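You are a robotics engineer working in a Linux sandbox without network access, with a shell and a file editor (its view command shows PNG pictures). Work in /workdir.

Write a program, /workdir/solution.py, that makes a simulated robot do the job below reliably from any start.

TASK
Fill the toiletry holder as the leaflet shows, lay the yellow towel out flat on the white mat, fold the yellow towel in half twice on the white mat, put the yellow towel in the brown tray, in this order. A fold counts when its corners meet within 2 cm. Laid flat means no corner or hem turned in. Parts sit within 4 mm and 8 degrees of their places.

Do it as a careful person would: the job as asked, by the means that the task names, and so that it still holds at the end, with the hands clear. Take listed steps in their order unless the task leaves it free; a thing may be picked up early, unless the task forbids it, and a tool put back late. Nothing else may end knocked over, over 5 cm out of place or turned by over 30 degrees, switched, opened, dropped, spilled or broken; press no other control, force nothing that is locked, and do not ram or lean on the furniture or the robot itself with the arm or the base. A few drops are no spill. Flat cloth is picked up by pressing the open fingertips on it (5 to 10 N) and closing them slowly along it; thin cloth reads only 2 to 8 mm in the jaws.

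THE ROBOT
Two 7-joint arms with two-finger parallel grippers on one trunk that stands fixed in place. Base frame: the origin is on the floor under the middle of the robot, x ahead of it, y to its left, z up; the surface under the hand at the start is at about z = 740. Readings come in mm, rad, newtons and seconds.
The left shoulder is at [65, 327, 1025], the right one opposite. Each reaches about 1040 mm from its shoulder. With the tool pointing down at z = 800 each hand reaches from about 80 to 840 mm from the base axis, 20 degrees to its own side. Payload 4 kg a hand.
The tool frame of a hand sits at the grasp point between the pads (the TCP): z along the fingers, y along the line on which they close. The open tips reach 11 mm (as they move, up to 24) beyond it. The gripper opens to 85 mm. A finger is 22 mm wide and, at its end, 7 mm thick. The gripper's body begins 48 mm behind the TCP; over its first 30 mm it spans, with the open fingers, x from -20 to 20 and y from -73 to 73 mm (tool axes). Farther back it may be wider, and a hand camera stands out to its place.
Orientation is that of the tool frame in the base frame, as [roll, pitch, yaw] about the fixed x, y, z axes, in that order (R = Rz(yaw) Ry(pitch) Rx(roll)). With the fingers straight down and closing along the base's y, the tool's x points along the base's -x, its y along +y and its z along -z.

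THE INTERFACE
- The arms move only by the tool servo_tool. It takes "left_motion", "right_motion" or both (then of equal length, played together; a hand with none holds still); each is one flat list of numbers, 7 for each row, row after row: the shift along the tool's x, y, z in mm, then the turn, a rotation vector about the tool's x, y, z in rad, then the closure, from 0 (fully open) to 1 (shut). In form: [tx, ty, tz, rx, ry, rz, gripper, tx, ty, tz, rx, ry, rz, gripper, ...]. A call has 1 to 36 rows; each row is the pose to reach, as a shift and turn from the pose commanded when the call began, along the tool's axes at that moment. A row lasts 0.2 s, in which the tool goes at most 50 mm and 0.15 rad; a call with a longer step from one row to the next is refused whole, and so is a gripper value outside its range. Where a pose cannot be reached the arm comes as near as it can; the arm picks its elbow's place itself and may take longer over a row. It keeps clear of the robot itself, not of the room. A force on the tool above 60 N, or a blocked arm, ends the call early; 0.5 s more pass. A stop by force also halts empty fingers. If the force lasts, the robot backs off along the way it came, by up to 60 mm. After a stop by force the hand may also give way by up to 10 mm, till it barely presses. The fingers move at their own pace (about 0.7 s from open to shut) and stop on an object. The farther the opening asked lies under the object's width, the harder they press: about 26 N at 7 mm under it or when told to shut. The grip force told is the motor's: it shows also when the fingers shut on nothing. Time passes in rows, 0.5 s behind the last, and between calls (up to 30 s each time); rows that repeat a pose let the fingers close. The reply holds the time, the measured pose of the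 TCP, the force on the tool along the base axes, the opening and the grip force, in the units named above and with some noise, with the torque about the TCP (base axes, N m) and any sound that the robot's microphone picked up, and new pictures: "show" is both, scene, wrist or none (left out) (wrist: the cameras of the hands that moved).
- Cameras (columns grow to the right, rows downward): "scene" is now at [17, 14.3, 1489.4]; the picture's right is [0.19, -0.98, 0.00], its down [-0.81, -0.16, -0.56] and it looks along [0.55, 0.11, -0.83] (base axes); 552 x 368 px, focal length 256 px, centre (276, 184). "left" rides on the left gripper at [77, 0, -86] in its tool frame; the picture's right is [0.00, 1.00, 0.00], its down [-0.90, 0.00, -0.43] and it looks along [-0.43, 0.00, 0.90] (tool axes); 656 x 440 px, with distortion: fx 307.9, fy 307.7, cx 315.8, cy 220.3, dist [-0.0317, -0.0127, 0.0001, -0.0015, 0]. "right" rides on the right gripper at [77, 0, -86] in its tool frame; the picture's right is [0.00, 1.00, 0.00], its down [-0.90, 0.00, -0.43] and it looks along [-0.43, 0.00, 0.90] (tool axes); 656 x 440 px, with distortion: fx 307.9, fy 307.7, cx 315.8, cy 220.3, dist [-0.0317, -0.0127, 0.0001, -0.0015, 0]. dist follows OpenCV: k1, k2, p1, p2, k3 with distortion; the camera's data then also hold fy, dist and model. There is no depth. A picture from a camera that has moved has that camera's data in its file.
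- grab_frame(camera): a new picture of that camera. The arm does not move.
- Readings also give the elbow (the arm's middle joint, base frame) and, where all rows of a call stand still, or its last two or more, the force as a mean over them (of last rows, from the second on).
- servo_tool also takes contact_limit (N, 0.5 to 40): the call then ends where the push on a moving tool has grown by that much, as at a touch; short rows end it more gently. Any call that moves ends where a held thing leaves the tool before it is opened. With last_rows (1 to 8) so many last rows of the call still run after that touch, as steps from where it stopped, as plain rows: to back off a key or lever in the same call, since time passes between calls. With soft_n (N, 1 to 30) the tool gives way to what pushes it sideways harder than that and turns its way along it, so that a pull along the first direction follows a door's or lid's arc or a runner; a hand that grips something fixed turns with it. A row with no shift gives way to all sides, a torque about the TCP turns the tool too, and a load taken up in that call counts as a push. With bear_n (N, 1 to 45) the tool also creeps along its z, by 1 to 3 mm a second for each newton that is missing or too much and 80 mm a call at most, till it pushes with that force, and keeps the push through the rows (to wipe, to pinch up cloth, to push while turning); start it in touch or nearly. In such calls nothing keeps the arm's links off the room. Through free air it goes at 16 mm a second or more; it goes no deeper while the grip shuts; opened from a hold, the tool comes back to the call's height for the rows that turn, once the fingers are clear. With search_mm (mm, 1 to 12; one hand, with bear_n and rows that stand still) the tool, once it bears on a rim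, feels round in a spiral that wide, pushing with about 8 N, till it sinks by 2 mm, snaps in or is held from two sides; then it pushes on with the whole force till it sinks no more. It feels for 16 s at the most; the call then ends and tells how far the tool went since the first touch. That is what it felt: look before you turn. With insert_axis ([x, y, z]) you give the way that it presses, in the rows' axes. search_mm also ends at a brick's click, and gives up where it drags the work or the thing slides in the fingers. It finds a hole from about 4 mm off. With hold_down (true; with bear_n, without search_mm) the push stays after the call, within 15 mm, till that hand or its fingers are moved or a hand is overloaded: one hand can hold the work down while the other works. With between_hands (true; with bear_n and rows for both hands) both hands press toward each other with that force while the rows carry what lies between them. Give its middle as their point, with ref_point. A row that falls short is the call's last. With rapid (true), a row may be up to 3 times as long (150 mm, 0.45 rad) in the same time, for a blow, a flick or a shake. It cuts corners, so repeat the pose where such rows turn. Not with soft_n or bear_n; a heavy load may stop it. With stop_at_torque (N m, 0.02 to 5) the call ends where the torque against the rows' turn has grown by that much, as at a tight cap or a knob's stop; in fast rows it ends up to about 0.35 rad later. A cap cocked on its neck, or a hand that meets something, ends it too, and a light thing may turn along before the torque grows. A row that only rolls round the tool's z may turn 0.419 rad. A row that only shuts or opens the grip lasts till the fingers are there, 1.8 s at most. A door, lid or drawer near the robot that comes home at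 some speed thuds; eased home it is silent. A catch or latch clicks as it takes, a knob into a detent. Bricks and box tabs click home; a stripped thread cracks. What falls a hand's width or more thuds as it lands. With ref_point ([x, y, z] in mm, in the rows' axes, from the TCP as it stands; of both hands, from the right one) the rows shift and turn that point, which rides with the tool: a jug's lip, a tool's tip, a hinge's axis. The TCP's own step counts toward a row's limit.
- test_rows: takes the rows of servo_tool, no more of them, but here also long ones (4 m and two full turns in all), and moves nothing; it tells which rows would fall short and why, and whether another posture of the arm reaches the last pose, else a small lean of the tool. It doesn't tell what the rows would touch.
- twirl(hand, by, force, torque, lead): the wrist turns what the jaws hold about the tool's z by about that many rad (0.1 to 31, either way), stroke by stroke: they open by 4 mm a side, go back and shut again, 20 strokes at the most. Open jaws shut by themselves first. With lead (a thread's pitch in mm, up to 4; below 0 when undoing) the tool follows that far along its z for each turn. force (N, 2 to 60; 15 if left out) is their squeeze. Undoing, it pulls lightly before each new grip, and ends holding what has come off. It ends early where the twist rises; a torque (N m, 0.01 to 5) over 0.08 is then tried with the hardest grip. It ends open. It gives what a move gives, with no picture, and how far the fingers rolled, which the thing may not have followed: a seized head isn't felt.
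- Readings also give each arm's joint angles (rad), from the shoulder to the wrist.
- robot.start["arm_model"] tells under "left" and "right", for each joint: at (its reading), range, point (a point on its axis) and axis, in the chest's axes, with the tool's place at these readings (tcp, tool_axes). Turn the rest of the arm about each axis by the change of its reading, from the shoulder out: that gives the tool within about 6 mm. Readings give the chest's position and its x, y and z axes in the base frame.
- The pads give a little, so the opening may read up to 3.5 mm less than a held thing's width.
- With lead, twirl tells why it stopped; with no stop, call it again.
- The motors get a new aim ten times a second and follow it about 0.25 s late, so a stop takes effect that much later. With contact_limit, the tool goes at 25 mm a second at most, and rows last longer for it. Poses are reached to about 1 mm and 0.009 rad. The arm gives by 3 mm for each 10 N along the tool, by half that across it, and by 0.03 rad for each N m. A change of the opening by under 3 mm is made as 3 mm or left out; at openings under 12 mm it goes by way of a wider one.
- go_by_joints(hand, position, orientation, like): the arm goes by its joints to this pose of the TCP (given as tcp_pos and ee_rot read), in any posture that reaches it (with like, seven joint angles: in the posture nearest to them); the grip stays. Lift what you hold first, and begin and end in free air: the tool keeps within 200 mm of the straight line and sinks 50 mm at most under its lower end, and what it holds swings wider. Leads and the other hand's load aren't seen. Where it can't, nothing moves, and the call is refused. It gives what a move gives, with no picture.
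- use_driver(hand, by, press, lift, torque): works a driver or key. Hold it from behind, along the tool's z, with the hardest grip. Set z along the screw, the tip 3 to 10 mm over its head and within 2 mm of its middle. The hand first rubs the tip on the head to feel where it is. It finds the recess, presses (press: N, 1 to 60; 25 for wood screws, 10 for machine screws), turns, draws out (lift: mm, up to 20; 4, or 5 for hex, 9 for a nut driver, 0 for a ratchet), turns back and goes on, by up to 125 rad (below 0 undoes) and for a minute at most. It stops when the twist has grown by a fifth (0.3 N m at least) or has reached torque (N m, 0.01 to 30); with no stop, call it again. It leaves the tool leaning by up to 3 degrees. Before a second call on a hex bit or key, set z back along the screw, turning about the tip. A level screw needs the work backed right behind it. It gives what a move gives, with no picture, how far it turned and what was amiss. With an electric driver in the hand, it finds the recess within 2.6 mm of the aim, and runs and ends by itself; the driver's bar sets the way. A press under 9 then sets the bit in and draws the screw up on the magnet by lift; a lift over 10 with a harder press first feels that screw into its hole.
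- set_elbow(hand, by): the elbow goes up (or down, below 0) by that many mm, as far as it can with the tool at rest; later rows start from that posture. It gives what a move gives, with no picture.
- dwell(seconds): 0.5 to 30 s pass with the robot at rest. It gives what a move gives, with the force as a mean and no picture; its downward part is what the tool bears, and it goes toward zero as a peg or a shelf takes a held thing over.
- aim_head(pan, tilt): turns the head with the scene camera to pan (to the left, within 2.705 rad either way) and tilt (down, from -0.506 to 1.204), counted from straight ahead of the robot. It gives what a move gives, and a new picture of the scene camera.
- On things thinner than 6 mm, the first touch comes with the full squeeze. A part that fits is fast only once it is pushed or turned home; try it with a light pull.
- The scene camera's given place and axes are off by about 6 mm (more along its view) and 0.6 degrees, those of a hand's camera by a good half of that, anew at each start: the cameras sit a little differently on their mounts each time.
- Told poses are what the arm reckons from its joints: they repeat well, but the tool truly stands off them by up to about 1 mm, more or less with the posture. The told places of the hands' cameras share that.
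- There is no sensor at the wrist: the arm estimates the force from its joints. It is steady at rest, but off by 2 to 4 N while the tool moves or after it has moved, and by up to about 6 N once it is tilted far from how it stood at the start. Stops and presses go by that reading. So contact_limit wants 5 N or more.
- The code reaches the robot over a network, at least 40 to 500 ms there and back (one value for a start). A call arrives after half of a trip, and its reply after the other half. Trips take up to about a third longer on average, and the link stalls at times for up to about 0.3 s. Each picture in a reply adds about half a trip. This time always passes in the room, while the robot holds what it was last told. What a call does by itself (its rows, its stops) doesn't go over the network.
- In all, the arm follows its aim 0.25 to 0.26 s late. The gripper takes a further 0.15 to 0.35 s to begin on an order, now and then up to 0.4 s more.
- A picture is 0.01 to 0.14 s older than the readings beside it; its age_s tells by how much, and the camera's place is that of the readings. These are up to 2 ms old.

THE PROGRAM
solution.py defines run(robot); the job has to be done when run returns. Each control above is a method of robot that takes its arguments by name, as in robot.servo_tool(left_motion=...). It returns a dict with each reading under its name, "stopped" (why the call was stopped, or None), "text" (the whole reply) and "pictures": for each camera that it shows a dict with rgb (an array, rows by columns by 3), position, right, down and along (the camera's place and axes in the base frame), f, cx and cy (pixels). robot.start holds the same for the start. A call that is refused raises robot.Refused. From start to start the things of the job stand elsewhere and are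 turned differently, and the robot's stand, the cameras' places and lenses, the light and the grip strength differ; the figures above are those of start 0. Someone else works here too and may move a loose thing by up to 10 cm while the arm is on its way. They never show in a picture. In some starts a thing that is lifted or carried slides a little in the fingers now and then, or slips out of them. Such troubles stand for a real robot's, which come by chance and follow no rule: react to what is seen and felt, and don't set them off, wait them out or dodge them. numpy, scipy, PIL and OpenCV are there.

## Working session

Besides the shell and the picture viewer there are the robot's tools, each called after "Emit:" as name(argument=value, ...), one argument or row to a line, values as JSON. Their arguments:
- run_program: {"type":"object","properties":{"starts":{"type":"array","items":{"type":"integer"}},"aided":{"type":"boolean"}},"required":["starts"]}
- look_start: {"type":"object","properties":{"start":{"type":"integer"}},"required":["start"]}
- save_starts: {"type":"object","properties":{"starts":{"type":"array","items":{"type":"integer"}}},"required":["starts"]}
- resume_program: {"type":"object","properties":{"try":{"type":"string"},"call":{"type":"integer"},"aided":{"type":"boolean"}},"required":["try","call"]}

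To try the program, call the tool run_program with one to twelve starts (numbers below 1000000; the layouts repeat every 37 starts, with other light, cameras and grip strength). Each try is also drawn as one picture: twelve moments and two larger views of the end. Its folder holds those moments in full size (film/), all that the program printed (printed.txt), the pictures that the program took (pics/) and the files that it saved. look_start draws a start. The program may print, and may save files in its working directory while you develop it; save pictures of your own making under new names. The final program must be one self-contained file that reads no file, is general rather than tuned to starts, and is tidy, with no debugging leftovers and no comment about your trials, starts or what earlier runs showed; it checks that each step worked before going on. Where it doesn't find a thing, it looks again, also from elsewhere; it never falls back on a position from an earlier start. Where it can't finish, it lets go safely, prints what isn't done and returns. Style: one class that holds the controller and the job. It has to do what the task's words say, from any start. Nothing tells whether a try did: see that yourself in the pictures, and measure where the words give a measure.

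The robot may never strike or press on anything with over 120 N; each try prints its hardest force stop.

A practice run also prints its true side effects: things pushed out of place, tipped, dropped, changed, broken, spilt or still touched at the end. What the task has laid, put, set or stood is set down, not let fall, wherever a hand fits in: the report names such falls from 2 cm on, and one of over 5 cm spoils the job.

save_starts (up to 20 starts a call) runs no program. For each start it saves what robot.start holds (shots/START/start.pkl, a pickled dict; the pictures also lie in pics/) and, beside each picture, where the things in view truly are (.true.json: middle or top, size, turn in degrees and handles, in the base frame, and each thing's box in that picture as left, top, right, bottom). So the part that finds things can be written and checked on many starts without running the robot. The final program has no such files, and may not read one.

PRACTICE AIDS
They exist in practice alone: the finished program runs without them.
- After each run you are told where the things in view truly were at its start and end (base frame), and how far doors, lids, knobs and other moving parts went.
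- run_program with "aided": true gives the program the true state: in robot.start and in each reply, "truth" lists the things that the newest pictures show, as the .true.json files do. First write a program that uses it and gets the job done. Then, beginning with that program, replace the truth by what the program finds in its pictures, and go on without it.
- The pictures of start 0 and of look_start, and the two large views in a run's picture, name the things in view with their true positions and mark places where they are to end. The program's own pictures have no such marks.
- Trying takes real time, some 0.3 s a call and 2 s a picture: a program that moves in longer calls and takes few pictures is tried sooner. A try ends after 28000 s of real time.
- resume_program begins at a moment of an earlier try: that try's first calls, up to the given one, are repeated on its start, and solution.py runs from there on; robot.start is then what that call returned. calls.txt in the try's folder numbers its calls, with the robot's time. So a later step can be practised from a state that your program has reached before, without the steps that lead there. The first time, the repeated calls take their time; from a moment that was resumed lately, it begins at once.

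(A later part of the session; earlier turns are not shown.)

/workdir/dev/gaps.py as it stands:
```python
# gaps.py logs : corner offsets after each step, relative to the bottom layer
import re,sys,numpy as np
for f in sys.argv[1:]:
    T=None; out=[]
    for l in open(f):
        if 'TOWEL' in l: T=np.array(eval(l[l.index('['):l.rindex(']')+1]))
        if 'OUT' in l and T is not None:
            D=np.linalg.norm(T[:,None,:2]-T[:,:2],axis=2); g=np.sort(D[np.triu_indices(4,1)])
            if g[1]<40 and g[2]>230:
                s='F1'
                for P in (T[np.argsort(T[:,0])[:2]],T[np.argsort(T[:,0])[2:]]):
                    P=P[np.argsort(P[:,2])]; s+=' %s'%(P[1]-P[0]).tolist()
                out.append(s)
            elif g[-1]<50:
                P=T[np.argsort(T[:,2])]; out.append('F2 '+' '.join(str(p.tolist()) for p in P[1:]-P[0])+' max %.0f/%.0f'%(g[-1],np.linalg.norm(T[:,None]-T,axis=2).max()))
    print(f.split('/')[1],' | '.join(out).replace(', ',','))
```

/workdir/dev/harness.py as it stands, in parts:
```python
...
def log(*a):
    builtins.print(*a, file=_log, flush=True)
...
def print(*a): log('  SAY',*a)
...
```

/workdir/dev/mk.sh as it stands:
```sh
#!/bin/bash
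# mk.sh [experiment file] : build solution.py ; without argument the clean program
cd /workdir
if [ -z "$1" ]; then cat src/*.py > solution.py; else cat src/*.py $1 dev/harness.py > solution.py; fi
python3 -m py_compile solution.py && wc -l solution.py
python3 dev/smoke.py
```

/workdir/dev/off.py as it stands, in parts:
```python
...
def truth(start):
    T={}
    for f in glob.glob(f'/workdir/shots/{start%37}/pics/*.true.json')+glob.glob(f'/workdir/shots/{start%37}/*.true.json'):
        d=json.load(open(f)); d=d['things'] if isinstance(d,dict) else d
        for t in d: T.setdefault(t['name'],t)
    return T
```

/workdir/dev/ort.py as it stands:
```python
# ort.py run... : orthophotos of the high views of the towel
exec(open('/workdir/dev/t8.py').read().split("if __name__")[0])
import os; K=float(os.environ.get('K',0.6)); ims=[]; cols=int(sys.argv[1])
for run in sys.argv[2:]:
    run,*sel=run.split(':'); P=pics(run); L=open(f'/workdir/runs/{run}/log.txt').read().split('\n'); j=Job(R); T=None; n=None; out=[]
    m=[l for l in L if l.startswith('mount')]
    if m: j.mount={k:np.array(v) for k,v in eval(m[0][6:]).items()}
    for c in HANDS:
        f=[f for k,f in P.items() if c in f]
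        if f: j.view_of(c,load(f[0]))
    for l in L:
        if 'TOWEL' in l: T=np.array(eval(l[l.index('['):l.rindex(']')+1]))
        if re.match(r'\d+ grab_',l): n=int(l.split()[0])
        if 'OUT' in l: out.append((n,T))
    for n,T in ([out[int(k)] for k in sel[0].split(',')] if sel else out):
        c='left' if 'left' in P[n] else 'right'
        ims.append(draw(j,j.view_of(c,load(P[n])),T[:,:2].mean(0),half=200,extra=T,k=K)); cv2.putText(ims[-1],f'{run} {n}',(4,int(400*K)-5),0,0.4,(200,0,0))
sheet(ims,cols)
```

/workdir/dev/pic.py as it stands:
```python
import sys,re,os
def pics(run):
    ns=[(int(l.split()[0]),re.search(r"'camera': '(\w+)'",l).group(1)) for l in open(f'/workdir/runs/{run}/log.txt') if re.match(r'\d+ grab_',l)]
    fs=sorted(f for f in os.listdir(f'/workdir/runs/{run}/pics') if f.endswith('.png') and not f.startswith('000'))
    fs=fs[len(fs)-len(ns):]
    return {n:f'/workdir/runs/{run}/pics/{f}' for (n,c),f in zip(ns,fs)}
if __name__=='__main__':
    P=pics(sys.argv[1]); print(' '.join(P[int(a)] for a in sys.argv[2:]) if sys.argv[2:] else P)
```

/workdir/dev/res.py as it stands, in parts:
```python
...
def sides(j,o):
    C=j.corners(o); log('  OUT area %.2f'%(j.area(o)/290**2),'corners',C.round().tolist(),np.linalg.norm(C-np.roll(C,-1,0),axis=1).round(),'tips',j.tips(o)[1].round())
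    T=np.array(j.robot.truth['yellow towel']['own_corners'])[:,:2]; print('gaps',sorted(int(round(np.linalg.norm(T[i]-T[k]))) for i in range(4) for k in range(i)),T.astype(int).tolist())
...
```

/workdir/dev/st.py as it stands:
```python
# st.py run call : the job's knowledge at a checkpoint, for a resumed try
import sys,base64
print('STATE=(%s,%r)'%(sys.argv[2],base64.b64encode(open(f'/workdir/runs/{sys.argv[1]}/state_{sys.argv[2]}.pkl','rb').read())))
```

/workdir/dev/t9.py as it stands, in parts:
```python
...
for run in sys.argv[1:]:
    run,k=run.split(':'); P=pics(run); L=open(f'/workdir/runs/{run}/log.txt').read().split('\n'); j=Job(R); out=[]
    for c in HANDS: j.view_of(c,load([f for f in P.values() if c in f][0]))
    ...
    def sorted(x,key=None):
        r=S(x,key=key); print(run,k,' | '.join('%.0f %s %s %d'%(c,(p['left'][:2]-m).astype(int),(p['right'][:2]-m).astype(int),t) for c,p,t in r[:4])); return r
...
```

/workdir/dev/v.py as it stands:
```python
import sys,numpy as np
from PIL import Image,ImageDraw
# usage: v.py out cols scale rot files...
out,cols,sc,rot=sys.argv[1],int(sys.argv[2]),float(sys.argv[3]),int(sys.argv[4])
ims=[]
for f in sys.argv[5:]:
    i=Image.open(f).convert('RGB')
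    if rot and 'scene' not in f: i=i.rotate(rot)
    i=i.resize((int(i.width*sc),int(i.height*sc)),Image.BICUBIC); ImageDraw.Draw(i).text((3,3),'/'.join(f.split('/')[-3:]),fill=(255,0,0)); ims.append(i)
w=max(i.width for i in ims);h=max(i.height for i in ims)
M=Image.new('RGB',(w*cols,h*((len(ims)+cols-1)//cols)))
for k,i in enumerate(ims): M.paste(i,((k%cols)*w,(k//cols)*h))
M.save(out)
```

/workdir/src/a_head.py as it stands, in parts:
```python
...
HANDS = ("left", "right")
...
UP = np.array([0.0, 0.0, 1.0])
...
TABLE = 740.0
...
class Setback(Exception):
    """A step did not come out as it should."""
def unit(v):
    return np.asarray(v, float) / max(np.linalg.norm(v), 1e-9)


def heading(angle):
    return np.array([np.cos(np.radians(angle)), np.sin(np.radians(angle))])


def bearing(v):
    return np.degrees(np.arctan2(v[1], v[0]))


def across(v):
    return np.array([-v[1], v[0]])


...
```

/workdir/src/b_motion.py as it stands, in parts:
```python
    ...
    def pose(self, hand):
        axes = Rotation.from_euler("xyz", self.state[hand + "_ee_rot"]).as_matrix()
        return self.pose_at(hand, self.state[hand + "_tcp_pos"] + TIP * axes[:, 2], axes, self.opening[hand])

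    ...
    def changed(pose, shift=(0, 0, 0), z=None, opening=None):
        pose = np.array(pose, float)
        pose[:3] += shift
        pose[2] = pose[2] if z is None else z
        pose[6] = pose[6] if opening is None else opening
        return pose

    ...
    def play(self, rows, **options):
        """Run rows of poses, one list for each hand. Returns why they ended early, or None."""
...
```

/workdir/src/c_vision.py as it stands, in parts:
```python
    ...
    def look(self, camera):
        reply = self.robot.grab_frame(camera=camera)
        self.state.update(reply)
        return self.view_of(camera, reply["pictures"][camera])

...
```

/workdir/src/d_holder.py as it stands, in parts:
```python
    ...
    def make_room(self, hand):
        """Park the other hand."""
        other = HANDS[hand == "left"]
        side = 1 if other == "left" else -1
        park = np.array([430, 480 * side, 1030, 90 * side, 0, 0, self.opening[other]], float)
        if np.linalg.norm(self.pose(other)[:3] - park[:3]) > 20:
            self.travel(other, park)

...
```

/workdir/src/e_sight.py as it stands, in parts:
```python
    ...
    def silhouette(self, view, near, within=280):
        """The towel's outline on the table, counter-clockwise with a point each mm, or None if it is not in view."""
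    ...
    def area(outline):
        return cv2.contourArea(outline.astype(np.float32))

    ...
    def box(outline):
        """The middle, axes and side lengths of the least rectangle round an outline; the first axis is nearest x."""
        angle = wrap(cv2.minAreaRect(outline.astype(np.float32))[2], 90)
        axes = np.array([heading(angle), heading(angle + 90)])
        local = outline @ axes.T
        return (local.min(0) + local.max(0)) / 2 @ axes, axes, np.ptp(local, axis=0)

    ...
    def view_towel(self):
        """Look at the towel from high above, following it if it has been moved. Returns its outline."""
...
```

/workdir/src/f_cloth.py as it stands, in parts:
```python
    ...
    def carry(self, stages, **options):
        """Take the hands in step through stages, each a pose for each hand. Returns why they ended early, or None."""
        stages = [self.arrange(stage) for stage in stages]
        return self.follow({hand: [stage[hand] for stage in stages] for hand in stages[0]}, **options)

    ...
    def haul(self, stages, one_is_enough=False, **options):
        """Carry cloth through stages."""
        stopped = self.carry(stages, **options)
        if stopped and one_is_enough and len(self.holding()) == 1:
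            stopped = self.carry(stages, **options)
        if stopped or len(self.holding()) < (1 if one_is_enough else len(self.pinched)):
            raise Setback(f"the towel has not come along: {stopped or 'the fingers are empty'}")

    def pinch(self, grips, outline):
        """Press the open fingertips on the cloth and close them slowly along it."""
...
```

```bash
cd /workdir && cat > src/g_fold.py <<'E'

    # ---------------------------------------------------------------- folding the towel

    def corner_near(self, view, expected, outward):
        """The towel's corner that points outward near where it is expected."""
        outline = self.silhouette(view, expected, 45)
        near = [] if outline is None else outline[np.linalg.norm(outline - expected, axis=1) < 40]
        if len(near) < 20:
            raise Setback("the towel has slid away")
        return near[(near @ outward).argmax()] + 1.5 * outward

    def edge_near(self, view, expected, outward):
        """How far outward of where it is expected the towel's edge lies, or None if it does not show."""
        outline = self.silhouette(view, expected - 15 * outward, 45)
        offsets = np.zeros((0, 2)) if outline is None else (outline - expected) @ np.array([outward, across(outward)]).T
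        offsets = offsets[(abs(offsets) < (25, 10)).all(1), 0]
        return np.median(offsets) if len(offsets) > 15 and np.ptp(offsets) < 8 else None

    def fold(self, outline, layers):
        """Carry a hem over onto the opposite one: the left hem of the flat towel, the near end of the strip."""
        def stage(points, z, lean, opening=0.0):
            poses = {hand: np.array([*point, TABLE + z, bearing(way) + 90, *(lean * way), opening])
                     for hand, point in zip(HANDS, points)}
            if layers == 2:
                poses["left"][4:6] -= 12 * across(way)
                poses["right"][3:6] += [-180, *(12 * across(way))]
            return poses

        # The second fold pushes its inner layer out; the first one allows for half of that by a shear.
        inset, short, shear, lean, half = FOLD[layers]
        level = 9 + 10 * layers
        left, right, right_goal, left_goal = np.roll(self.corners(outline), -1 - layers, 0)
        way = unit(left_goal + right_goal - left - right) if layers == 1 else unit(left_goal - left)
        inward = np.array([[-1], [1]]) * across(way)
        if layers == 2:  # the open side of the strip has no single corner
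            end = outline[(outline - left) @ inward[0] > 100]
            right = left + 146 * inward[0] + np.percentile((end - left) @ way, 3) * way
        starts = np.array([left, right]) + inset * inward
        goals = starts + (np.array([left_goal, right_goal]) - starts) @ way[:, None] * way
        self.pinch(stage(starts + 16 * way, 4 * layers, 3 + 3 * layers, 38), outline)
        self.haul([stage(starts + share * (goals - starts), z, tilt)
                   for share, z, tilt in ((0.07, 35, 6), (0.27, 80, 5), (0.51, 125, 0), (0.72, 85, 0))], step=20, rest=2)
        views = [self.look(hand) for hand in HANDS]
        corners = np.array([self.corner_near(view, goal, way - side) for view, goal, side in zip(views, (left_goal, right_goal), inward)])
        aside = (corners - [left_goal, right_goal] if layers == 2 else corners - [left, right]) @ across(way)
        goals = goals + ((corners - goals) @ way)[:, None] * way
        goals += (shear + (aside.mean() if layers == 1 else aside[0])) * across(way)
        points = goals - (short + 14) * way
        self.haul([stage(points - 10 * way, level + 15, lean / 2)], step=20, rest=0)
        for k in range(3):
            self.haul([stage(points, level, lean)], step=10, rest=2)
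            behind = [self.edge_near(self.look(hand), crease, -way) for hand, crease in zip(HANDS, goals + 8 * inward - half * way)]
            log('  CREASE', layers, k, 'short', (goals - points) @ way, 'behind', [b if b is None else round(b, 1) for b in behind], 'goals', goals.tolist() if k == 0 else '')
            if k < 2:
                points = points + 7 * way
        self.carry([stage(points, level, lean, 50)] * 3, rest=0)
        # The open fingers smooth the hem forward before they rise.
        self.carry([stage(points + s * way, level + z, 6 + 3 * layers, 50) for s, z in ((15, 0), (58, 0), (64, 21))],
                   step=12, rest=0)
        self.carry([{hand: self.changed(self.pose(hand), z=900) for hand in HANDS}])
        self.towel = (3 * goals + starts).mean(0) / 4
E
cat > dev/x_f.py <<'E'
TRACE=[]
FOLD={1: (12, 35, 9, 0, 152), 2: (19, 32, 0, 10, 156)}
def main(j):
    log('CLEARED')
    for k in (1,2): j.fold(j.view_towel(),k)
    j.view_towel()
E
python3 dev/st.py 046_start2 42 > /tmp/st.py; dev/mk.sh "/tmp/st.py dev/x_f.py"
```

```text
1403 solution.py
smoke ok: servo_tool
```

Emit:
resume_program(
  try="runs/046_start2",
  call=42,
  aided=true,
)

```text
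start 2: the program ran to its end; ended at 210 s after 55 calls; force stops 0; side effects: none; picture: runs/047_start2/film.png
truly, at the start (base frame, mm): toiletry holder middle [404.0, 402.0, 754.0], turned -101.0 degrees; orange hair wash bottle middle [669.0, 343.0, 783.0], turned 16.0 degrees; green hair balm bottle middle [597.0, 391.0, 783.0], turned 157.0 degrees; blue shower gel bottle middle [451.0, 589.0, 783.0], turned 10.0 degrees; purple hand cream bottle middle [576.0, 561.0, 783.0], turned -25.0 degrees; red bath foam bottle middle [680.0, 470.0, 783.0], turned -89.0 degrees; pink soap bar middle [505.0, 535.0, 762.0], turned 165.0 degrees; yellow towel middle [424.0, -325.0, 752.0], its own corners [[338.0, -226.0, 743.0], [426.0, -498.0, 745.0], [502.0, -411.0, 743.0], [425.0, -158.0, 761.0]], 46% lying open; white mat top [530.0, 100.0, 742.0], turned -90.0 degrees; brown tray top [691.0, -243.0, 745.0], turned -59.0 degrees; toiletry leaflet middle [881.0, 290.0, 873.0], turned -104.0 degrees
truly, at the end (base frame, mm): toiletry holder middle [404.0, 402.0, 754.0], turned -101.0 degrees; orange hair wash bottle middle [669.0, 343.0, 783.0], turned 16.0 degrees; green hair balm bottle middle [597.0, 391.0, 783.0], turned 157.0 degrees; blue shower gel bottle middle [451.0, 589.0, 783.0], turned 10.0 degrees; purple hand cream bottle middle [576.0, 561.0, 783.0], turned -25.0 degrees; red bath foam bottle middle [680.0, 470.0, 783.0], turned -89.0 degrees; pink soap bar middle [505.0, 535.0, 762.0], turned 165.0 degrees; yellow towel middle [601.0, 48.0, 754.0], its own corners [[669.0, -14.0, 762.0], [668.0, -22.0, 745.0], [673.0, -21.0, 750.0], [673.0, -12.0, 756.0]], 26% lying open; white mat top [530.0, 100.0, 742.0], turned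 -90.0 degrees; brown tray top [691.0, -243.0, 745.0], turned -59.0 degrees
```

```bash
cd /workdir && ls -d runs/047*; grep -E "CREASE|OUT|Error|Setback" runs/047*/log.txt | sed 's/\(\.[0-9]\)[0-9]*/\1/g' | cut -c1-200; python3 dev/gaps.py runs/047*/log.txt; R=$(basename runs/047*); N=$(grep -B6 "CREASE . 2" runs/$R/log.txt | grep grab_ | awk '{print $1}'); echo $N; python3 dev/v.py /tmp/a.png 2 0.7 0 $(python3 dev/pic.py $R $N)
```

```text
runs/047_start2
  OUT from 42 area 0.9 box [298. 295.] fill 0.9 rel [-3.  9.] hems [286. 293. 286. 285.] tips [3. 4. 2. 4.] folds 0 gaps [282, 285, 285, 292, 402, 407] open 1.0
  CREASE 1 0 short [49. 49.] behind [np.float64(2.1), np.float64(1.0)] goals [[664.5, -21.3], [403.3, -35.1]]
  CREASE 1 1 short [42. 42.] behind [np.float64(0.8), np.float64(1.3)] goals 
  CREASE 1 2 short [35. 35.] behind [np.float64(-3.7), np.float64(2.4)] goals 
  OUT from 68 area 0.5 box [300. 149.] fill 0.9 rel [  2. -56.] hems [298. 146. 294. 143.] tips [4. 9. 7. 4.] folds 1 gaps [5, 11, 278, 283, 288, 293] open 0.5
  CREASE 2 0 short [46. 46.] behind [np.float64(-0.4), None] goals [[658.5, 105.0], [663.9, -2.7]]
  CREASE 2 1 short [39. 39.] behind [np.float64(-7.0), None] goals 
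  CREASE 2 2 short [32. 32.] behind [np.float64(-14.0), None] goals 
  OUT from 94 area 0.2 box [152. 154.] fill 0.9 rel [ 74. -51.] hems [142. 146. 140. 151.] tips [ 5. 21. 16. 18.] folds 2 gaps [4, 5, 8, 8, 9, 11] open 0.2
047_start2 F1 [10,4,16] [5,1,9] | F2 [5,1,5] [5,10,11] [1,8,17] max 11/19
64 65 90 91
```

View /tmp/a.png

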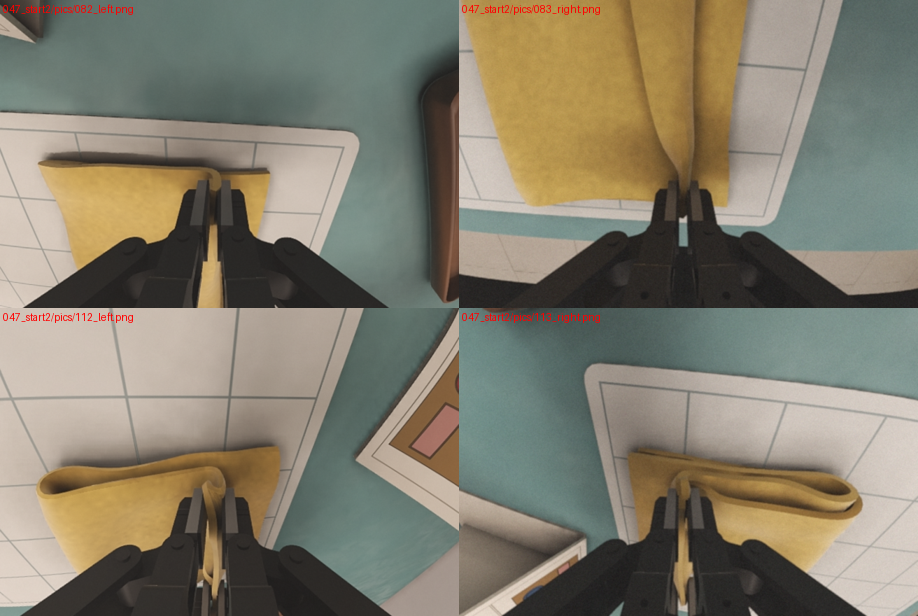

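```bash
cd /workdir && cat > dev/ftr.py <<'E'
# ftr.py run fold : true corners through a fold, relative to the goal corners
import re,sys,numpy as np
for run in sys.argv[2:]:
    k=int(sys.argv[1]); L=open(f'/workdir/runs/{run}/log.txt').read().split('\n'); T=None; on=False; print(run)
    for l in L:
        if 'TOWEL' in l:
            T=np.array(eval(l[l.index('['):l.rindex(']')+1]))
            if on and last: 
                print('  %-4s'%last[0],'hands',' '.join(str((p-o).round().astype(int).tolist()) for p,o in zip(last[1],O)),last[2],'| top',' '.join(str((T[i]-o).astype(int).tolist()) for i,o in zip(top,OT)),'| bot',' '.join(str((T[i]-o).astype(int).tolist()) for i,o in zip(bot,OT))); last=None
        m=re.match(r'(\d+) servo.*? l n\d+ p(\[.*?\]).*? w([\d.]+).*? r n\d+ p(\[.*?\]).*? w([\d.]+)',l)
        if m and on:
            last=(m[1],[np.array(eval(m[2]))-[0,0,24],np.array(eval(m[4]))-[0,0,24]],'w%.0f/%.0f'%(float(m[3]),float(m[5])))
        if 'OUT' in l:
            if on: break
            if 'folds %d'%(k-1) in l:
                on=True; last=None
                if k==1:
                    o=np.argsort(T[:,1]); top=sorted(o[2:],key=lambda i:-T[i,0]); bot=sorted(o[:2],key=lambda i:-T[i,0]); O=OT=[T[i]*[1,1,0]+[0,0,740] for i in bot]
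                else:
                    o=np.argsort(T[:,0]); top=sorted(o[:2],key=lambda i:T[i,2]); bot=sorted(o[2:],key=lambda i:T[i,2]); OT=O=[T[bot[0]]*[1,1,0]+[0,0,740]]*2
                print('   start top',[(T[i]-o).tolist() for i,o in zip(top,OT)])
E
python3 dev/ftr.py 1 046_start1 046_start2 046_start33 | sed 's/, /,/g'
```

```text
046_start1
   start top [[3,286,6],[1,290,12]]
  126  hands [-10,272,3] [10,276,5] w38/38 | top [3,286,5] [0,290,12] | bot [0,0,5] [0,0,5]
  127  hands [-8,268,4] [12,276,4] w7/6 | top [4,267,6] [10,276,17] | bot [3,7,5] [-7,16,3]
  128  hands [-8,268,4] [13,276,4] w6/4 | top [4,267,6] [11,276,17] | bot [3,7,5] [-7,17,3]
  129  hands [-15,81,77] [8,80,78] w4/4 | top [1,81,81] [5,81,92] | bot [3,10,5] [-7,16,3]
  132  hands [-2,39,21] [21,43,20] w4/4 | top [14,38,26] [18,44,33] | bot [3,8,5] [-7,15,4]
  133  hands [-3,40,24] [22,44,18] w50/50 | top [12,8,18] [16,22,46] | bot [3,8,5] [-7,15,3]
  134  hands [-5,-21,44] [20,-18,41] w50/50 | top [12,8,17] [9,1,15] | bot [3,8,5] [-7,15,4]
046_start2
   start top [[-17,292,5],[-16,282,8]]
  51   hands [-27,275,4] [-4,271,4] w7/6 | top [-15,275,6] [-13,270,7] | bot [0,13,5] [-2,8,5]
  52   hands [-27,275,4] [-4,271,4] w7/5 | top [-15,275,6] [-13,269,7] | bot [0,13,5] [-2,8,5]
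  53   hands [-17,86,78] [6,77,80] w4/4 | top [-6,87,80] [-3,77,83] | bot [0,14,5] [-2,8,5]
  56   hands [-3,42,19] [21,37,19] w4/4 | top [9,43,21] [11,38,22] | bot [-1,11,5] [-6,13,5]
  57   hands [-3,43,19] [21,38,19] w50/50 | top [9,23,29] [19,20,40] | bot [-1,11,5] [-5,12,5]
  58   hands [0,-18,40] [25,-23,40] w50/50 | top [11,10,11] [11,4,21] | bot [-1,11,5] [-5,12,6]
046_start33
   start top [[17,290,5],[12,276,5]]
  87   hands [5,277,3] [24,264,4] w38/38 | top [17,290,5] [11,276,6] | bot [0,0,5] [0,0,5]
  88   hands [7,273,4] [26,263,4] w7/6 | top [19,272,6] [13,262,7] | bot [10,14,5] [2,2,5]
  90   hands [-9,90,78] [12,74,79] w4/4 | top [4,90,81] [-1,74,81] | bot [11,16,5] [3,1,5]
  93   hands [5,47,21] [27,30,19] w4/4 | top [19,45,24] [15,30,22] | bot [11,15,5] [3,0,5]
  94   hands [6,47,24] [27,31,19] w50/50 | top [17,26,35] [15,11,34] | bot [10,15,5] [3,0,5]
  95   hands [6,-12,44] [28,-31,40] w50/50 | top [19,14,21] [12,-1,20] | bot [11,15,5] [3,0,5]
```

```bash
cd /workdir && python3 dev/ftr.py 2 046_start1 046_start2 046_start8 044_start6 047_start2 | sed 's/, /,/g' | awk '!/w38|w37|w39/' | cut -c1-140
```

```text
046_start1
   start top [[-289,9,4],[-273,-5,15]]
  144  hands [-267,124,6] [-263,9,6] w7/11 | top [-273,11,3] [-264,-5,10] | bot [-9,6,5] [-1,7,17]
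  146  hands [-72,127,78] [-68,8,78] w7/11 | top [-80,13,62] [-72,-6,83] | bot [-15,4,5] [-6,5,17]
  149  hands [-36,137,28] [-37,19,29] w7/11 | top [-52,24,25] [-39,5,33] | bot [-15,3,5] [-7,3,12]
  150  hands [-36,137,28] [-37,19,28] w50/50 | top [-57,25,25] [-20,9,54] | bot [-16,3,5] [-8,2,13]
  151  hands [27,137,50] [26,18,49] w50/50 | top [8,21,31] [15,6,16] | bot [-16,3,5] [-8,2,12]
046_start2
   start top [[-289,-7,6],[-273,-15,21]]
  68   hands [-274,112,7] [-265,-2,7] w10/7 | top [-274,-4,3] [-264,-14,33] | bot [-14,-1,5] [-2,-2,11]
  69   hands [-274,112,7] [-264,-2,7] w10/6 | top [-274,-4,4] [-264,-14,33] | bot [-14,-2,5] [-2,-2,11]
  70   hands [-81,125,77] [-70,8,78] w8/6 | top [-80,8,62] [-69,-2,105] | bot [-19,-2,5] [-7,-2,11]
  73   hands [-47,126,29] [-40,9,28] w8/6 | top [-51,10,23] [-40,-1,55] | bot [-18,-2,5] [-6,-2,11]
  74   hands [-47,129,28] [-40,7,27] w50/50 | top [-53,11,42] [-19,10,59] | bot [-19,-2,5] [-6,-2,11]
  75   hands [15,130,50] [23,12,50] w50/50 | top [12,12,17] [13,1,7] | bot [-19,-2,5] [-7,-2,7]
046_start8
   start top [[-289,-9,6],[-278,-12,20]]
  153  hands [-272,116,6] [-269,3,8] w9/6 | top [-269,-6,3] [-269,-4,24] | bot [-11,0,5] [-4,-3,11]
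  154  hands [-272,116,6] [-269,3,8] w9/5 | top [-268,-6,3] [-270,-4,24] | bot [-11,0,5] [-4,-3,11]
  155  hands [-78,124,75] [-71,9,79] w9/5 | top [-75,1,72] [-73,2,95] | bot [-13,-1,5] [-6,-4,11]
  158  hands [-43,124,28] [-38,8,29] w9/5 | top [-38,0,22] [-38,1,45] | bot [-12,-1,5] [-5,-5,11]
  159  hands [-42,129,28] [-35,3,27] w50/50 | top [-53,-6,27] [-13,3,50] | bot [-13,-2,5] [-6,-5,11]
  160  hands [19,129,49] [25,9,51] w50/50 | top [0,-8,27] [10,-5,19] | bot [-12,-2,5] [-5,-5,10]
044_start6
   start top [[-286,38,5],[-276,41,19]]
  186  hands [-247,163,6] [-268,49,8] w9/7 | top [-269,35,5] [-266,40,25] | bot [-9,2,5] [-2,5,13]
  188  hands [-56,142,75] [-71,24,78] w9/6 | top [-76,10,76] [-71,15,95] | bot [-19,1,5] [-12,5,13]
  191  hands [-19,145,29] [-38,27,29] w9/6 | top [-38,12,27] [-36,19,46] | bot [-19,1,5] [-12,5,13]
  192  hands [-19,147,28] [-37,25,28] w50/50 | top [-32,19,57] [-15,21,53] | bot [-19,1,5] [-12,4,12]
  193  hands [40,136,48] [25,17,49] w50/50 | top [7,9,27] [8,13,11] | bot [-19,0,5] [-12,4,11]
047_start2
   start top [[-288,-13,5],[-278,-9,21]]
  77   hands [-276,114,6] [-274,1,7] w10/7 | top [-274,-6,17] [-271,-6,24] | bot [-10,-1,5] [-5,0,14]
  78   hands [-276,114,6] [-274,1,7] w9/6 | top [-273,-6,17] [-271,-6,24] | bot [-10,-1,5] [-5,0,14]
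  79   hands [-83,127,78] [-78,10,77] w9/5 | top [-79,2,88] [-76,3,95] | bot [-15,-2,5] [-10,-1,13]
  82   hands [-70,127,43] [-63,10,45] w9/5 | top [-63,2,55] [-61,3,62] | bot [-15,-2,5] [-10,-1,12]
  83   hands [-61,127,29] [-56,10,27] w9/5 | top [-55,3,38] [-54,3,45] | bot [-16,-3,5] [-11,-2,11]
  86   hands [-55,127,28] [-49,10,29] w9/5 | top [-48,2,40] [-47,3,46] | bot [-9,-3,5] [-5,-2,11]
  89   hands [-48,128,28] [-42,10,28] w9/5 | top [-40,3,39] [-39,3,46] | bot [-2,-2,5] [3,-1,11]
  92   hands [-48,130,28] [-41,8,28] w50/50 | top [-24,9,53] [-19,13,50] | bot [-2,-2,5] [3,-1,12]
  93   hands [16,131,49] [21,14,49] w50/50 | top [-1,6,22] [3,8,16] | bot [-2,-2,5] [3,-1,10]
```

```bash
cd /workdir && cat > dev/fl.py <<'E'
# fl.py fold runs : in-jaw length per fold
import re,sys,numpy as np
k=int(sys.argv[1])
for run in sys.argv[2:]:
    L=open(f'/workdir/runs/{run}/log.txt').read().split('\n'); T=None; on=False
    for l in L:
        if 'TOWEL' in l:
            T=np.array(eval(l[l.index('['):l.rindex(']')+1]))
            if on and S: S[-1]['T']=T
        m=re.match(r'(\d+) servo.*? l n\d+ p(\[.*?\]).*? w([\d.]+).*? r n\d+ p(\[.*?\]).*? w([\d.]+)',l)
        if m and on: S.append(dict(n=m[1],P=np.array([eval(m[2]),eval(m[4])])-[0,0,24],w=(float(m[3]),float(m[5])),T=T,bear='bear' in l))
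        if 'OUT' in l:
            if on:
                on=False
                try:
                    ib=[i for i,s in enumerate(S) if s['bear']][0]; io=[i for i,s in enumerate(S) if i>ib and s['w'][0]>30][0]
                    T0=S[0]['T']; a=1 if k==1 else 0; sg=-1 if k==1 else 1; b=1-a
                    if k==1: o=np.argsort(T0[:,1]); top=sorted(o[2:],key=lambda i:-T0[i,0]); bot=sorted(o[:2],key=lambda i:-T0[i,0]); hs=[0,1]
                    else: o=np.argsort(T0[:,0]); top=sorted(o[:2],key=lambda i:T0[i,2]); bot=sorted(o[2:],key=lambda i:T0[i,2]); hs=[1,1]
                    f=lambda v:'%3d'%round(sg*v); s=''
                    for h,t,bo in zip(hs,top,bot):
                        land=S[io-1]
                        s+=' | pinch%s drag%s w%2d short%s L%s slide%s =>%s lat hand%3d corner%3d'%(f(S[ib-1]['P'][h,a]-T0[t,a]),f(T0[bo,a]-S[ib+1]['T'][bo,a]),land['w'][h],f(land['T'][bo,a]-land['P'][h,a]),f(T[t,a]-land['P'][h,a]),f(T[bo,a]-land['T'][bo,a]),f(T[t,a]-T[bo,a]),land['P'][h,b]-land['T'][bo,b]-(S[ib-1]['P'][h,b]-T0[t,b]),T[t,b]-T[bo,b])
                    print(run[:3]+run[9:].ljust(6),s)
                except Exception as e: print(run,'-',e)
            if 'folds %d'%(k-1) in l: on=True; S=[]
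E
python3 dev/fl.py 1 044_start{0,25,6,31} 046_start{1,2,8,33} 047_start2; echo; python3 dev/fl.py 2 044_start{0,25,6,31} 046_start{1,2,8,33} 047_start2
```

```text
0440       | pinch 15 drag 12 w 4 short 33 L 31 slide  0 => -2 lat hand  3 corner  5 | pinch 12 drag  4 w 4 short 36 L 31 slide -1 => -4 lat hand  7 corner  7
04425      | pinch 13 drag 13 w 3 short 35 L 32 slide  0 => -3 lat hand  2 corner  3 | pinch 10 drag  0 w 3 short 35 L 26 slide  0 => -9 lat hand 11 corner  9
0446       | pinch 14 drag 13 w 4 short 40 L 73 slide 37 => -4 lat hand -2 corner  8 | pinch 13 drag  5 w 4 short 35 L 22 slide-10 => -3 lat hand  8 corner 10
04431      | pinch 15 drag 11 w 4 short 35 L 34 slide  0 => -1 lat hand  2 corner  3 | pinch 12 drag  5 w 4 short 33 L 26 slide  0 => -7 lat hand  9 corner  7
0461       | pinch 14 drag  7 w 4 short 31 L 31 slide  0 =>  0 lat hand  7 corner  9 | pinch 14 drag 17 w 4 short 28 L 42 slide  0 => 14 lat hand 18 corner 16
0462       | pinch 14 drag 13 w 4 short 31 L 32 slide  0 =>  1 lat hand  9 corner 12 | pinch 10 drag  8 w 4 short 24 L 33 slide  1 =>  8 lat hand 15 corner 16
0468       | pinch 12 drag 14 w 3 short 32 L 35 slide  0 =>  3 lat hand  2 corner 10 | pinch 12 drag 10 w 3 short 28 L 31 slide  0 =>  3 lat hand 14 corner 11
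04633      | pinch 13 drag 14 w 4 short 32 L 33 slide  0 =>  1 lat hand  5 corner  8 | pinch 12 drag  2 w 4 short 30 L 30 slide  0 =>  1 lat hand 12 corner  9
0472       | pinch 14 drag 13 w 4 short 34 L 33 slide  0 => -1 lat hand  3 corner  5 | pinch 10 drag  8 w 4 short 33 L 29 slide  0 => -4 lat hand  7 corner 10

0440       | pinch 10 drag  9 w 4 short 27 L 27 slide  0 =>  0 lat hand  0 corner  4 | pinch  3 drag  8 w 4 short 32 L 41 slide  0 =>  9 lat hand  3 corner  6
04425      | pinch 12 drag 12 w 3 short 22 L 26 slide  0 =>  4 lat hand  4 corner  6 | pinch  3 drag 11 w 3 short 26 L 42 slide -1 => 17 lat hand 11 corner 12
0446       | pinch 15 drag  9 w 6 short 18 L 44 slide  0 => 26 lat hand 16 corner  9 | pinch  5 drag 10 w 6 short 26 L 46 slide  0 => 20 lat hand 15 corner  9
04431      | pinch 11 drag  9 w 4 short 25 L 32 slide  0 =>  7 lat hand  5 corner  7 | pinch  4 drag  9 w 4 short 28 L 40 slide -1 => 13 lat hand 12 corner 11
0461       | pinch 23 drag  9 w10 short 22 L 45 slide -1 => 24 lat hand 17 corner 18 | pinch  7 drag 10 w10 short 30 L 52 slide -1 => 23 lat hand  3 corner  4
0462       | pinch 22 drag 14 w 5 short 22 L 52 slide -1 => 31 lat hand  7 corner 14 | pinch  6 drag 14 w 5 short 34 L 53 slide -1 => 20 lat hand  0 corner  3
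0468       | pinch 19 drag 11 w 4 short 26 L 38 slide  0 => 12 lat hand  0 corner -6 | pinch  8 drag 14 w 4 short 33 L 48 slide  0 => 15 lat hand  0 corner  0
04633      | pinch 10 drag 10 w 6 short 25 L 33 slide  1 =>  7 lat hand -7 corner-10 | pinch  1 drag  9 w 6 short 33 L 39 slide  2 =>  4 lat hand -5 corner -7
0472       | pinch 12 drag 10 w 5 short 40 L 41 slide  0 =>  1 lat hand  1 corner  8 | pinch  2 drag 10 w 5 short 45 L 45 slide  0 =>  0 lat hand  4 corner  9
```

```bash
cd /workdir && cat > dev/x_t.py <<'E'
TRACE=[]
def rel(j,o,tag):
    T=np.array(j.robot.truth['yellow towel']['own_corners']); m,ax,sd=j.box(o); T=T[ORDER] if 'ORDER' in globals() else T
    log('  REL',tag,'box',sd.round(),'area %.3f'%(j.area(o)/290**2),((T[1:,:2]-T[0,:2])@ax.T).round().astype(int).tolist(),(T[:,2]-740).tolist())
def move(j,outline,variant):
    def stage(s, z, lean, opening=0.0):
        point = middle + s * way - 22 * across(way)
        return {"right": np.array([*point, TABLE + z, bearing(way) - 90, *(lean * way), opening])}
    middle, (way, _), _ = j.box(outline)
    j.make_room("right")
    j.pinch(stage(-25, 14, 0, 76), outline)
    j.haul([stage(-25, 125, 0)], step=20)
    middle=j.seen['mat']['place'][:2]+[30,-40]; way=heading(0)
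    j.haul([stage(30, 125, 20)], step=18)
    j.haul([stage(30, 85, 20), stage(-15, 47, 20), stage(-35, 27, 5), stage(-25, 18, 0)], step=18)
    if variant=='plain': j.carry([stage(-25, 18, 0, 80)] * 3, rest=0)
    else: j.play({'right':[j.changed(j.pose('right'),0.3*(i%2)*UP,opening=o) for i,o in enumerate([*np.linspace(22,76,14),76,76])]},bear_n=variant)
    j.move({'right':[j.changed(j.pose('right'),z=900)]},step=20); j.towel=middle
def main(j):
    global ORDER
    log('CLEARED'); o=j.view_towel(); ORDER=np.argsort(np.array(j.robot.truth['yellow towel']['own_corners'])[:,2]); rel(j,o,'start')
    for v in (5,5,'plain',3):
        move(j,o,v); o=j.view_towel(); rel(j,o,v)
E
python3 dev/st.py 047_start2 94 > /tmp/st.py; dev/mk.sh "/tmp/st.py dev/x_t.py"
```

```text
1420 solution.py
UNDEFINED {'FOLD'}
smoke ok: servo_tool
```

Emit:
resume_program(
  try="runs/047_start2",
  call=94,
  aided=true,
)

```text
start 2: the program ran to its end; ended at 363 s after 63 calls; force stops 0; side effects: none; picture: runs/048_start2/film.png
truly, at the start (base frame, mm): toiletry holder middle [404.0, 402.0, 754.0], turned -101.0 degrees; orange hair wash bottle middle [669.0, 343.0, 783.0], turned 16.0 degrees; green hair balm bottle middle [597.0, 391.0, 783.0], turned 157.0 degrees; blue shower gel bottle middle [451.0, 589.0, 783.0], turned 10.0 degrees; purple hand cream bottle middle [576.0, 561.0, 783.0], turned -25.0 degrees; red bath foam bottle middle [680.0, 470.0, 783.0], turned -89.0 degrees; pink soap bar middle [505.0, 535.0, 762.0], turned 165.0 degrees; yellow towel middle [424.0, -325.0, 752.0], its own corners [[338.0, -226.0, 743.0], [426.0, -498.0, 745.0], [502.0, -411.0, 743.0], [425.0, -158.0, 761.0]], 46% lying open; white mat top [530.0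, 100.0, 742.0], turned -90.0 degrees; brown tray top [691.0, -243.0, 745.0], turned -59.0 degrees; toiletry leaflet middle [881.0, 290.0, 873.0], turned -104.0 degrees
truly, at the end (base frame, mm): toiletry holder middle [404.0, 402.0, 754.0], turned -101.0 degrees; orange hair wash bottle middle [669.0, 343.0, 783.0], turned 16.0 degrees; green hair balm bottle middle [597.0, 391.0, 783.0], turned 157.0 degrees; blue shower gel bottle middle [451.0, 589.0, 783.0], turned 10.0 degrees; purple hand cream bottle middle [576.0, 561.0, 783.0], turned -25.0 degrees; red bath foam bottle middle [680.0, 470.0, 783.0], turned -89.0 degrees; pink soap bar middle [505.0, 535.0, 762.0], turned 165.0 degrees; yellow towel middle [549.0, 57.0, 760.0], its own corners [[593.0, -15.0, 762.0], [604.0, -13.0, 745.0], [612.0, -18.0, 751.0], [608.0, -9.0, 756.0]], 24% lying open; white mat top [530.0, 100.0, 742.0], turned -90.0 degrees; brown tray top [691.0, -243.0, 745.0], turned -59.0 degrees
```

```bash
cd /workdir; grep -E "REL|Error|Setback|bear_n" runs/048*/log.txt | cut -c1-200; python3 dev/ort.py 5 048_start2
```

```text
  REL start box [149. 158.] area 0.256 [[5, 1], [5, 10], [1, 8]] [5.0, 10.0, 16.0, 22.0]
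103 servo {'bear_n': 8} r n24 p[578.4, 28.2, 775.8] F[-2.6, 0.4, 2.2] w49.1 g0.5 row 12 (right hand): the held thing left the tool; the comm 224.9 40
108 servo {'bear_n': 5} r n16 p[529.6, 38.4, 772.8] F[-0.7, -0.1, 1.8] w76.4 g0.1  237.6 95
  REL 5 box [153. 157.] area 0.258 [[2, 5], [4, 15], [-10, 7]] [5.0, 11.0, 16.0, 23.0]
118 servo {'bear_n': 8} r n24 p[541.4, 37.9, 776.9] F[1.4, 0.7, 7.7] w19.9 g19.9  265.5 145
123 servo {'bear_n': 5} r n16 p[530.7, 38.4, 768.9] F[-2.6, 0.5, 3.3] w76.4 g1.5  277.2 198
  REL 5 box [157. 153.] area 0.254 [[0, 1], [-3, 11], [-17, 4]] [5.0, 11.0, 16.0, 23.0]
133 servo {'bear_n': 8} r n24 p[538.7, 37.9, 777.1] F[0.3, 0.4, 8.3] w21.8 g20.8  304.3 250
  REL plain box [157. 153.] area 0.249 [[-6, -7], [-14, 2], [-31, -7]] [5.0, 11.0, 17.0, 22.0]
148 servo {'bear_n': 8} r n24 p[539.2, 36.9, 777.2] F[1.6, 2.1, 7.7] w20.7 g20.1  341.1 349
153 servo {'bear_n': 3} r n16 p[530.3, 38.4, 774.7] F[-2.0, -0.3, 1.4] w76.0 g0.1  353.0 397
  REL 3 box [158. 153.] area 0.228 [[8, -5], [4, 4], [-11, -3]] [5.0, 11.0, 16.0, 22.0]
```

```bash
cd /workdir && ls -t dev | head -50 | tr '\n' ' '; grep -l -i "tray" dev/*.py | tr '\n' ' '; for d in runs/03[0-9]*; do echo -n "$(basename $d):$(grep -c -i 'tray' $d/log.txt 2>/dev/null) "; done
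```

```text
x_t.py fl.py ftr.py x_f.py spr.py grips.py x_tow.py t9.py sub.py ort.py t8.py harness.py x_g.py gaps.py lg.sh mk.sh smoke.py sum.sh st.py res.py t7.py t6.py t5.py t4.py t3.py x_top.py t2.py t1.py off.py slides.py pic.py tv4.py x_all.py a.png tv3.py tv2.py tv.py col3.py bg.py col2.py col.py hg.py e4.py e3.py e2.py base.py e1.py cam.py p.sh last.sh dev/col3.py dev/res.py dev/t7.py dev/tv.py 030_start10:0 030_start2:0 030_start27:0 030_start29:0 030_start40:0 030_start45:0 031_start0:2 031_start29:2 031_start5:2 032_start0:2 032_start29:2 032_start5:2 033_start0:0 034_start0:0 035_start0:0 036_start0:0 037_start0:0 038_start0:0 039_start0:0 
```

View /tmp/a.png

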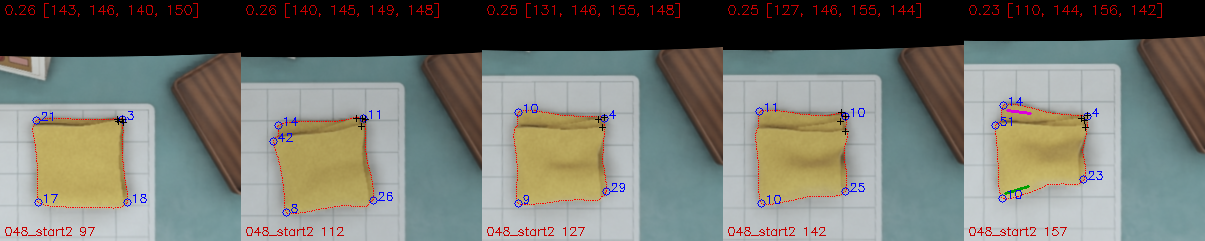

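```bash
cd /workdir && python3 - <<'E'
s=open('/workdir/dev/x_t.py').read()
i=s.index('def move'); k=s.index('def main')
s=s[:i]+'''def move(j,outline,variant):
    W,aside,rel_=variant
    def stage(s, z, lean, opening=0.0):
        point = middle + s * way - aside * across(way)
        return {"right": np.array([*point, TABLE + z, bearing(way) - 90, *(lean * way), opening])}
    middle, (way, _), sides = j.box(outline)
    end=sides[0]/2+3-W/2
    j.make_room("right")
    j.pinch(stage(end, 12, -8, W), outline)
    j.haul([stage(end-10, 50, 0), stage(-10, 130, 0)], step=20)
    middle=j.seen['mat']['place'][:2]+[30,-40]; way=heading(0)
    j.haul([stage(-45, 130, 0)], step=18)
    j.haul([stage(s, z, 0) for s,z in ((-40,105),(-5,90),(25,60),(45,33),(51,17))], step=15)
    if rel_=='plain': j.carry([stage(51, 17, 0, W+10)] * 3, rest=0)
    else: j.play({'right':[j.changed(j.pose('right'),0.3*(i%2)*UP,opening=o) for i,o in enumerate([*np.linspace(22,W+10,10),W+10,W+10])]},bear_n=rel_)
    j.move({'right':[j.changed(j.pose('right'),z=900)]},step=20); j.towel=middle
'''+s[k:].replace("(5,5,'plain',3)","((56,10,'plain'),(56,10,'plain'),(56,10,4),(46,10,'plain'))")
open('/workdir/dev/x_t.py','w').write(s)
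E
dev/mk.sh "/tmp/st.py dev/x_t.py"
```

```text
1422 solution.py
UNDEFINED {'FOLD'}
smoke ok: servo_tool
```

Emit:
resume_program(
  try="runs/047_start2",
  call=94,
  aided=true,
)

```text
start 2: the program ran to its end; ended at 356 s after 63 calls; force stops 0; side effects: none; picture: runs/049_start2/film.png
truly, at the start (base frame, mm): toiletry holder middle [404.0, 402.0, 754.0], turned -101.0 degrees; orange hair wash bottle middle [669.0, 343.0, 783.0], turned 16.0 degrees; green hair balm bottle middle [597.0, 391.0, 783.0], turned 157.0 degrees; blue shower gel bottle middle [451.0, 589.0, 783.0], turned 10.0 degrees; purple hand cream bottle middle [576.0, 561.0, 783.0], turned -25.0 degrees; red bath foam bottle middle [680.0, 470.0, 783.0], turned -89.0 degrees; pink soap bar middle [505.0, 535.0, 762.0], turned 165.0 degrees; yellow towel middle [424.0, -325.0, 752.0], its own corners [[338.0, -226.0, 743.0], [426.0, -498.0, 745.0], [502.0, -411.0, 743.0], [425.0, -158.0, 761.0]], 46% lying open; white mat top [530.0, 100.0, 742.0], turned -90.0 degrees; brown tray top [691.0, -243.0, 745.0], turned -59.0 degrees; toiletry leaflet middle [881.0, 290.0, 873.0], turned -104.0 degrees
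truly, at the end (base frame, mm): toiletry holder middle [404.0, 402.0, 754.0], turned -101.0 degrees; orange hair wash bottle middle [669.0, 343.0, 783.0], turned 16.0 degrees; green hair balm bottle middle [597.0, 391.0, 783.0], turned 157.0 degrees; blue shower gel bottle middle [451.0, 589.0, 783.0], turned 10.0 degrees; purple hand cream bottle middle [576.0, 561.0, 783.0], turned -25.0 degrees; red bath foam bottle middle [680.0, 470.0, 783.0], turned -89.0 degrees; pink soap bar middle [505.0, 535.0, 762.0], turned 165.0 degrees; yellow towel middle [547.0, 52.0, 756.0], its own corners [[615.0, -6.0, 760.0], [606.0, -22.0, 745.0], [619.0, -7.0, 745.0], [619.0, 2.0, 751.0]], 28% lying open; white mat top [530.0, 100.0, 742.0], turned -90.0 degrees; brown tray top [691.0, -243.0, 745.0], turned -59.0 degrees
```

```bash
cd /workdir && grep -E "REL|Error|Setback|bear_n" runs/049*/log.txt | cut -c1-150; K=0.8 python3 dev/ort.py 5 049_start2
```

```text
  REL start box [149. 158.] area 0.256 [[5, 1], [5, 10], [1, 8]] [5.0, 10.0, 16.0, 22.0]
103 servo {'bear_n': 8} r n18 p[650.9, 43.3, 776.3] F[-6.0, -0.2, 9.4] w12.9 g15.5  225.7 43
  REL (56, 10, 'plain') box [153. 163.] area 0.253 [[9, 8], [11, 17], [4, 11]] [5.0, 8.0, 13.0, 22.0]
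118 servo {'bear_n': 8} r n18 p[613.1, 47.3, 775.8] F[-2.3, 1.4, 8.4] w12.5 g15.6  262.4 145
  REL (56, 10, 'plain') box [154. 168.] area 0.264 [[12, 9], [15, 19], [10, 14]] [5.0, 8.0, 11.0, 20.0]
133 servo {'bear_n': 8} r n18 p[597.5, 48.2, 775.3] F[-0.6, 1.1, 4.3] w31.6 g0.0 row 11 (right hand): the held thing left the tool; the comm 297.8 215
138 servo {'bear_n': 4} r n12 p[606.5, 49.8, 773.6] F[0.5, 1.4, 2.7] w65.9 g0.0  310.2 256
  REL (56, 10, 4) box [152. 165.] area 0.260 [[11, 13], [13, 17], [10, 11]] [5.0, 8.0, 12.0, 21.0]
148 servo {'bear_n': 8} r n16 p[601.5, 45.3, 775.8] F[-1.0, -0.4, 3.9] w26.5 g0.0 row 11 (right hand): the held thing left the tool; the comm 335.7 29
  REL (46, 10, 'plain') box [156. 168.] area 0.259 [[12, 16], [12, 25], [8, 17]] [5.0, 5.0, 11.0, 20.0]
```

View /tmp/a.png

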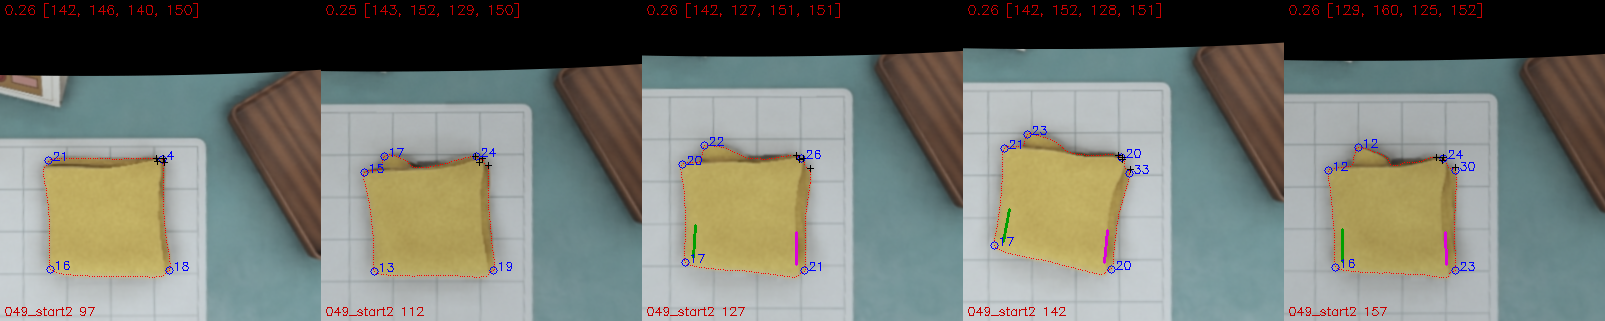

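```bash
cd /workdir && python3 - <<'E'
s=open('/workdir/dev/x_t.py').read()
i=s.index('def move'); k=s.index('def main')
s=s[:i]+'''def move(j,outline,variant):
    W,aside,sg,off,rel_=variant
    def stage(s, z, lean, opening=0.0):
        point = middle + sg * s * way - aside * across(way)
        return {"right": np.array([*point, TABLE + z, bearing(way) - 90, *(lean * way * sg), opening])}
    middle, (way, _), sides = j.box(outline)
    end=sides[0]/2+off-W/2
    j.make_room("right")
    j.pinch(stage(end, 12, -8*(off>0), W), outline)
    j.haul([stage(end-10, 50, 0), stage(-10, 130, 0)], step=20)
    middle=j.seen['mat']['place'][:2]+[30,-40]; way=heading(0)
    j.haul([stage(-45, 130, 0)], step=18)
    j.haul([stage(s, z, 0) for s,z in ((-40,105),(-5,90),(25,60),(45,33),(51,17))], step=15)
    if rel_=='plain': j.carry([stage(51, 17, 0, W+10)] * 3, rest=0)
    else: j.play({'right':[j.changed(j.pose('right'),0.3*(i%2)*UP,opening=o) for i,o in enumerate([*np.linspace(22,W+10,10),W+10,W+10])]},bear_n=rel_)
    j.move({'right':[j.changed(j.pose('right'),z=900)]},step=20); j.towel=middle
'''+s[k:].replace("((56,10,'plain'),(56,10,'plain'),(56,10,4),(46,10,'plain'))","((50,5,-1,4,'plain'),(50,5,-1,4,'plain'),(66,20,1,-14,'plain'),(66,20,1,-14,'plain'))")
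open('/workdir/dev/x_t.py','w').write(s)
E
dev/mk.sh "/tmp/st.py dev/x_t.py" >/dev/null
```

```text
(no output)
```

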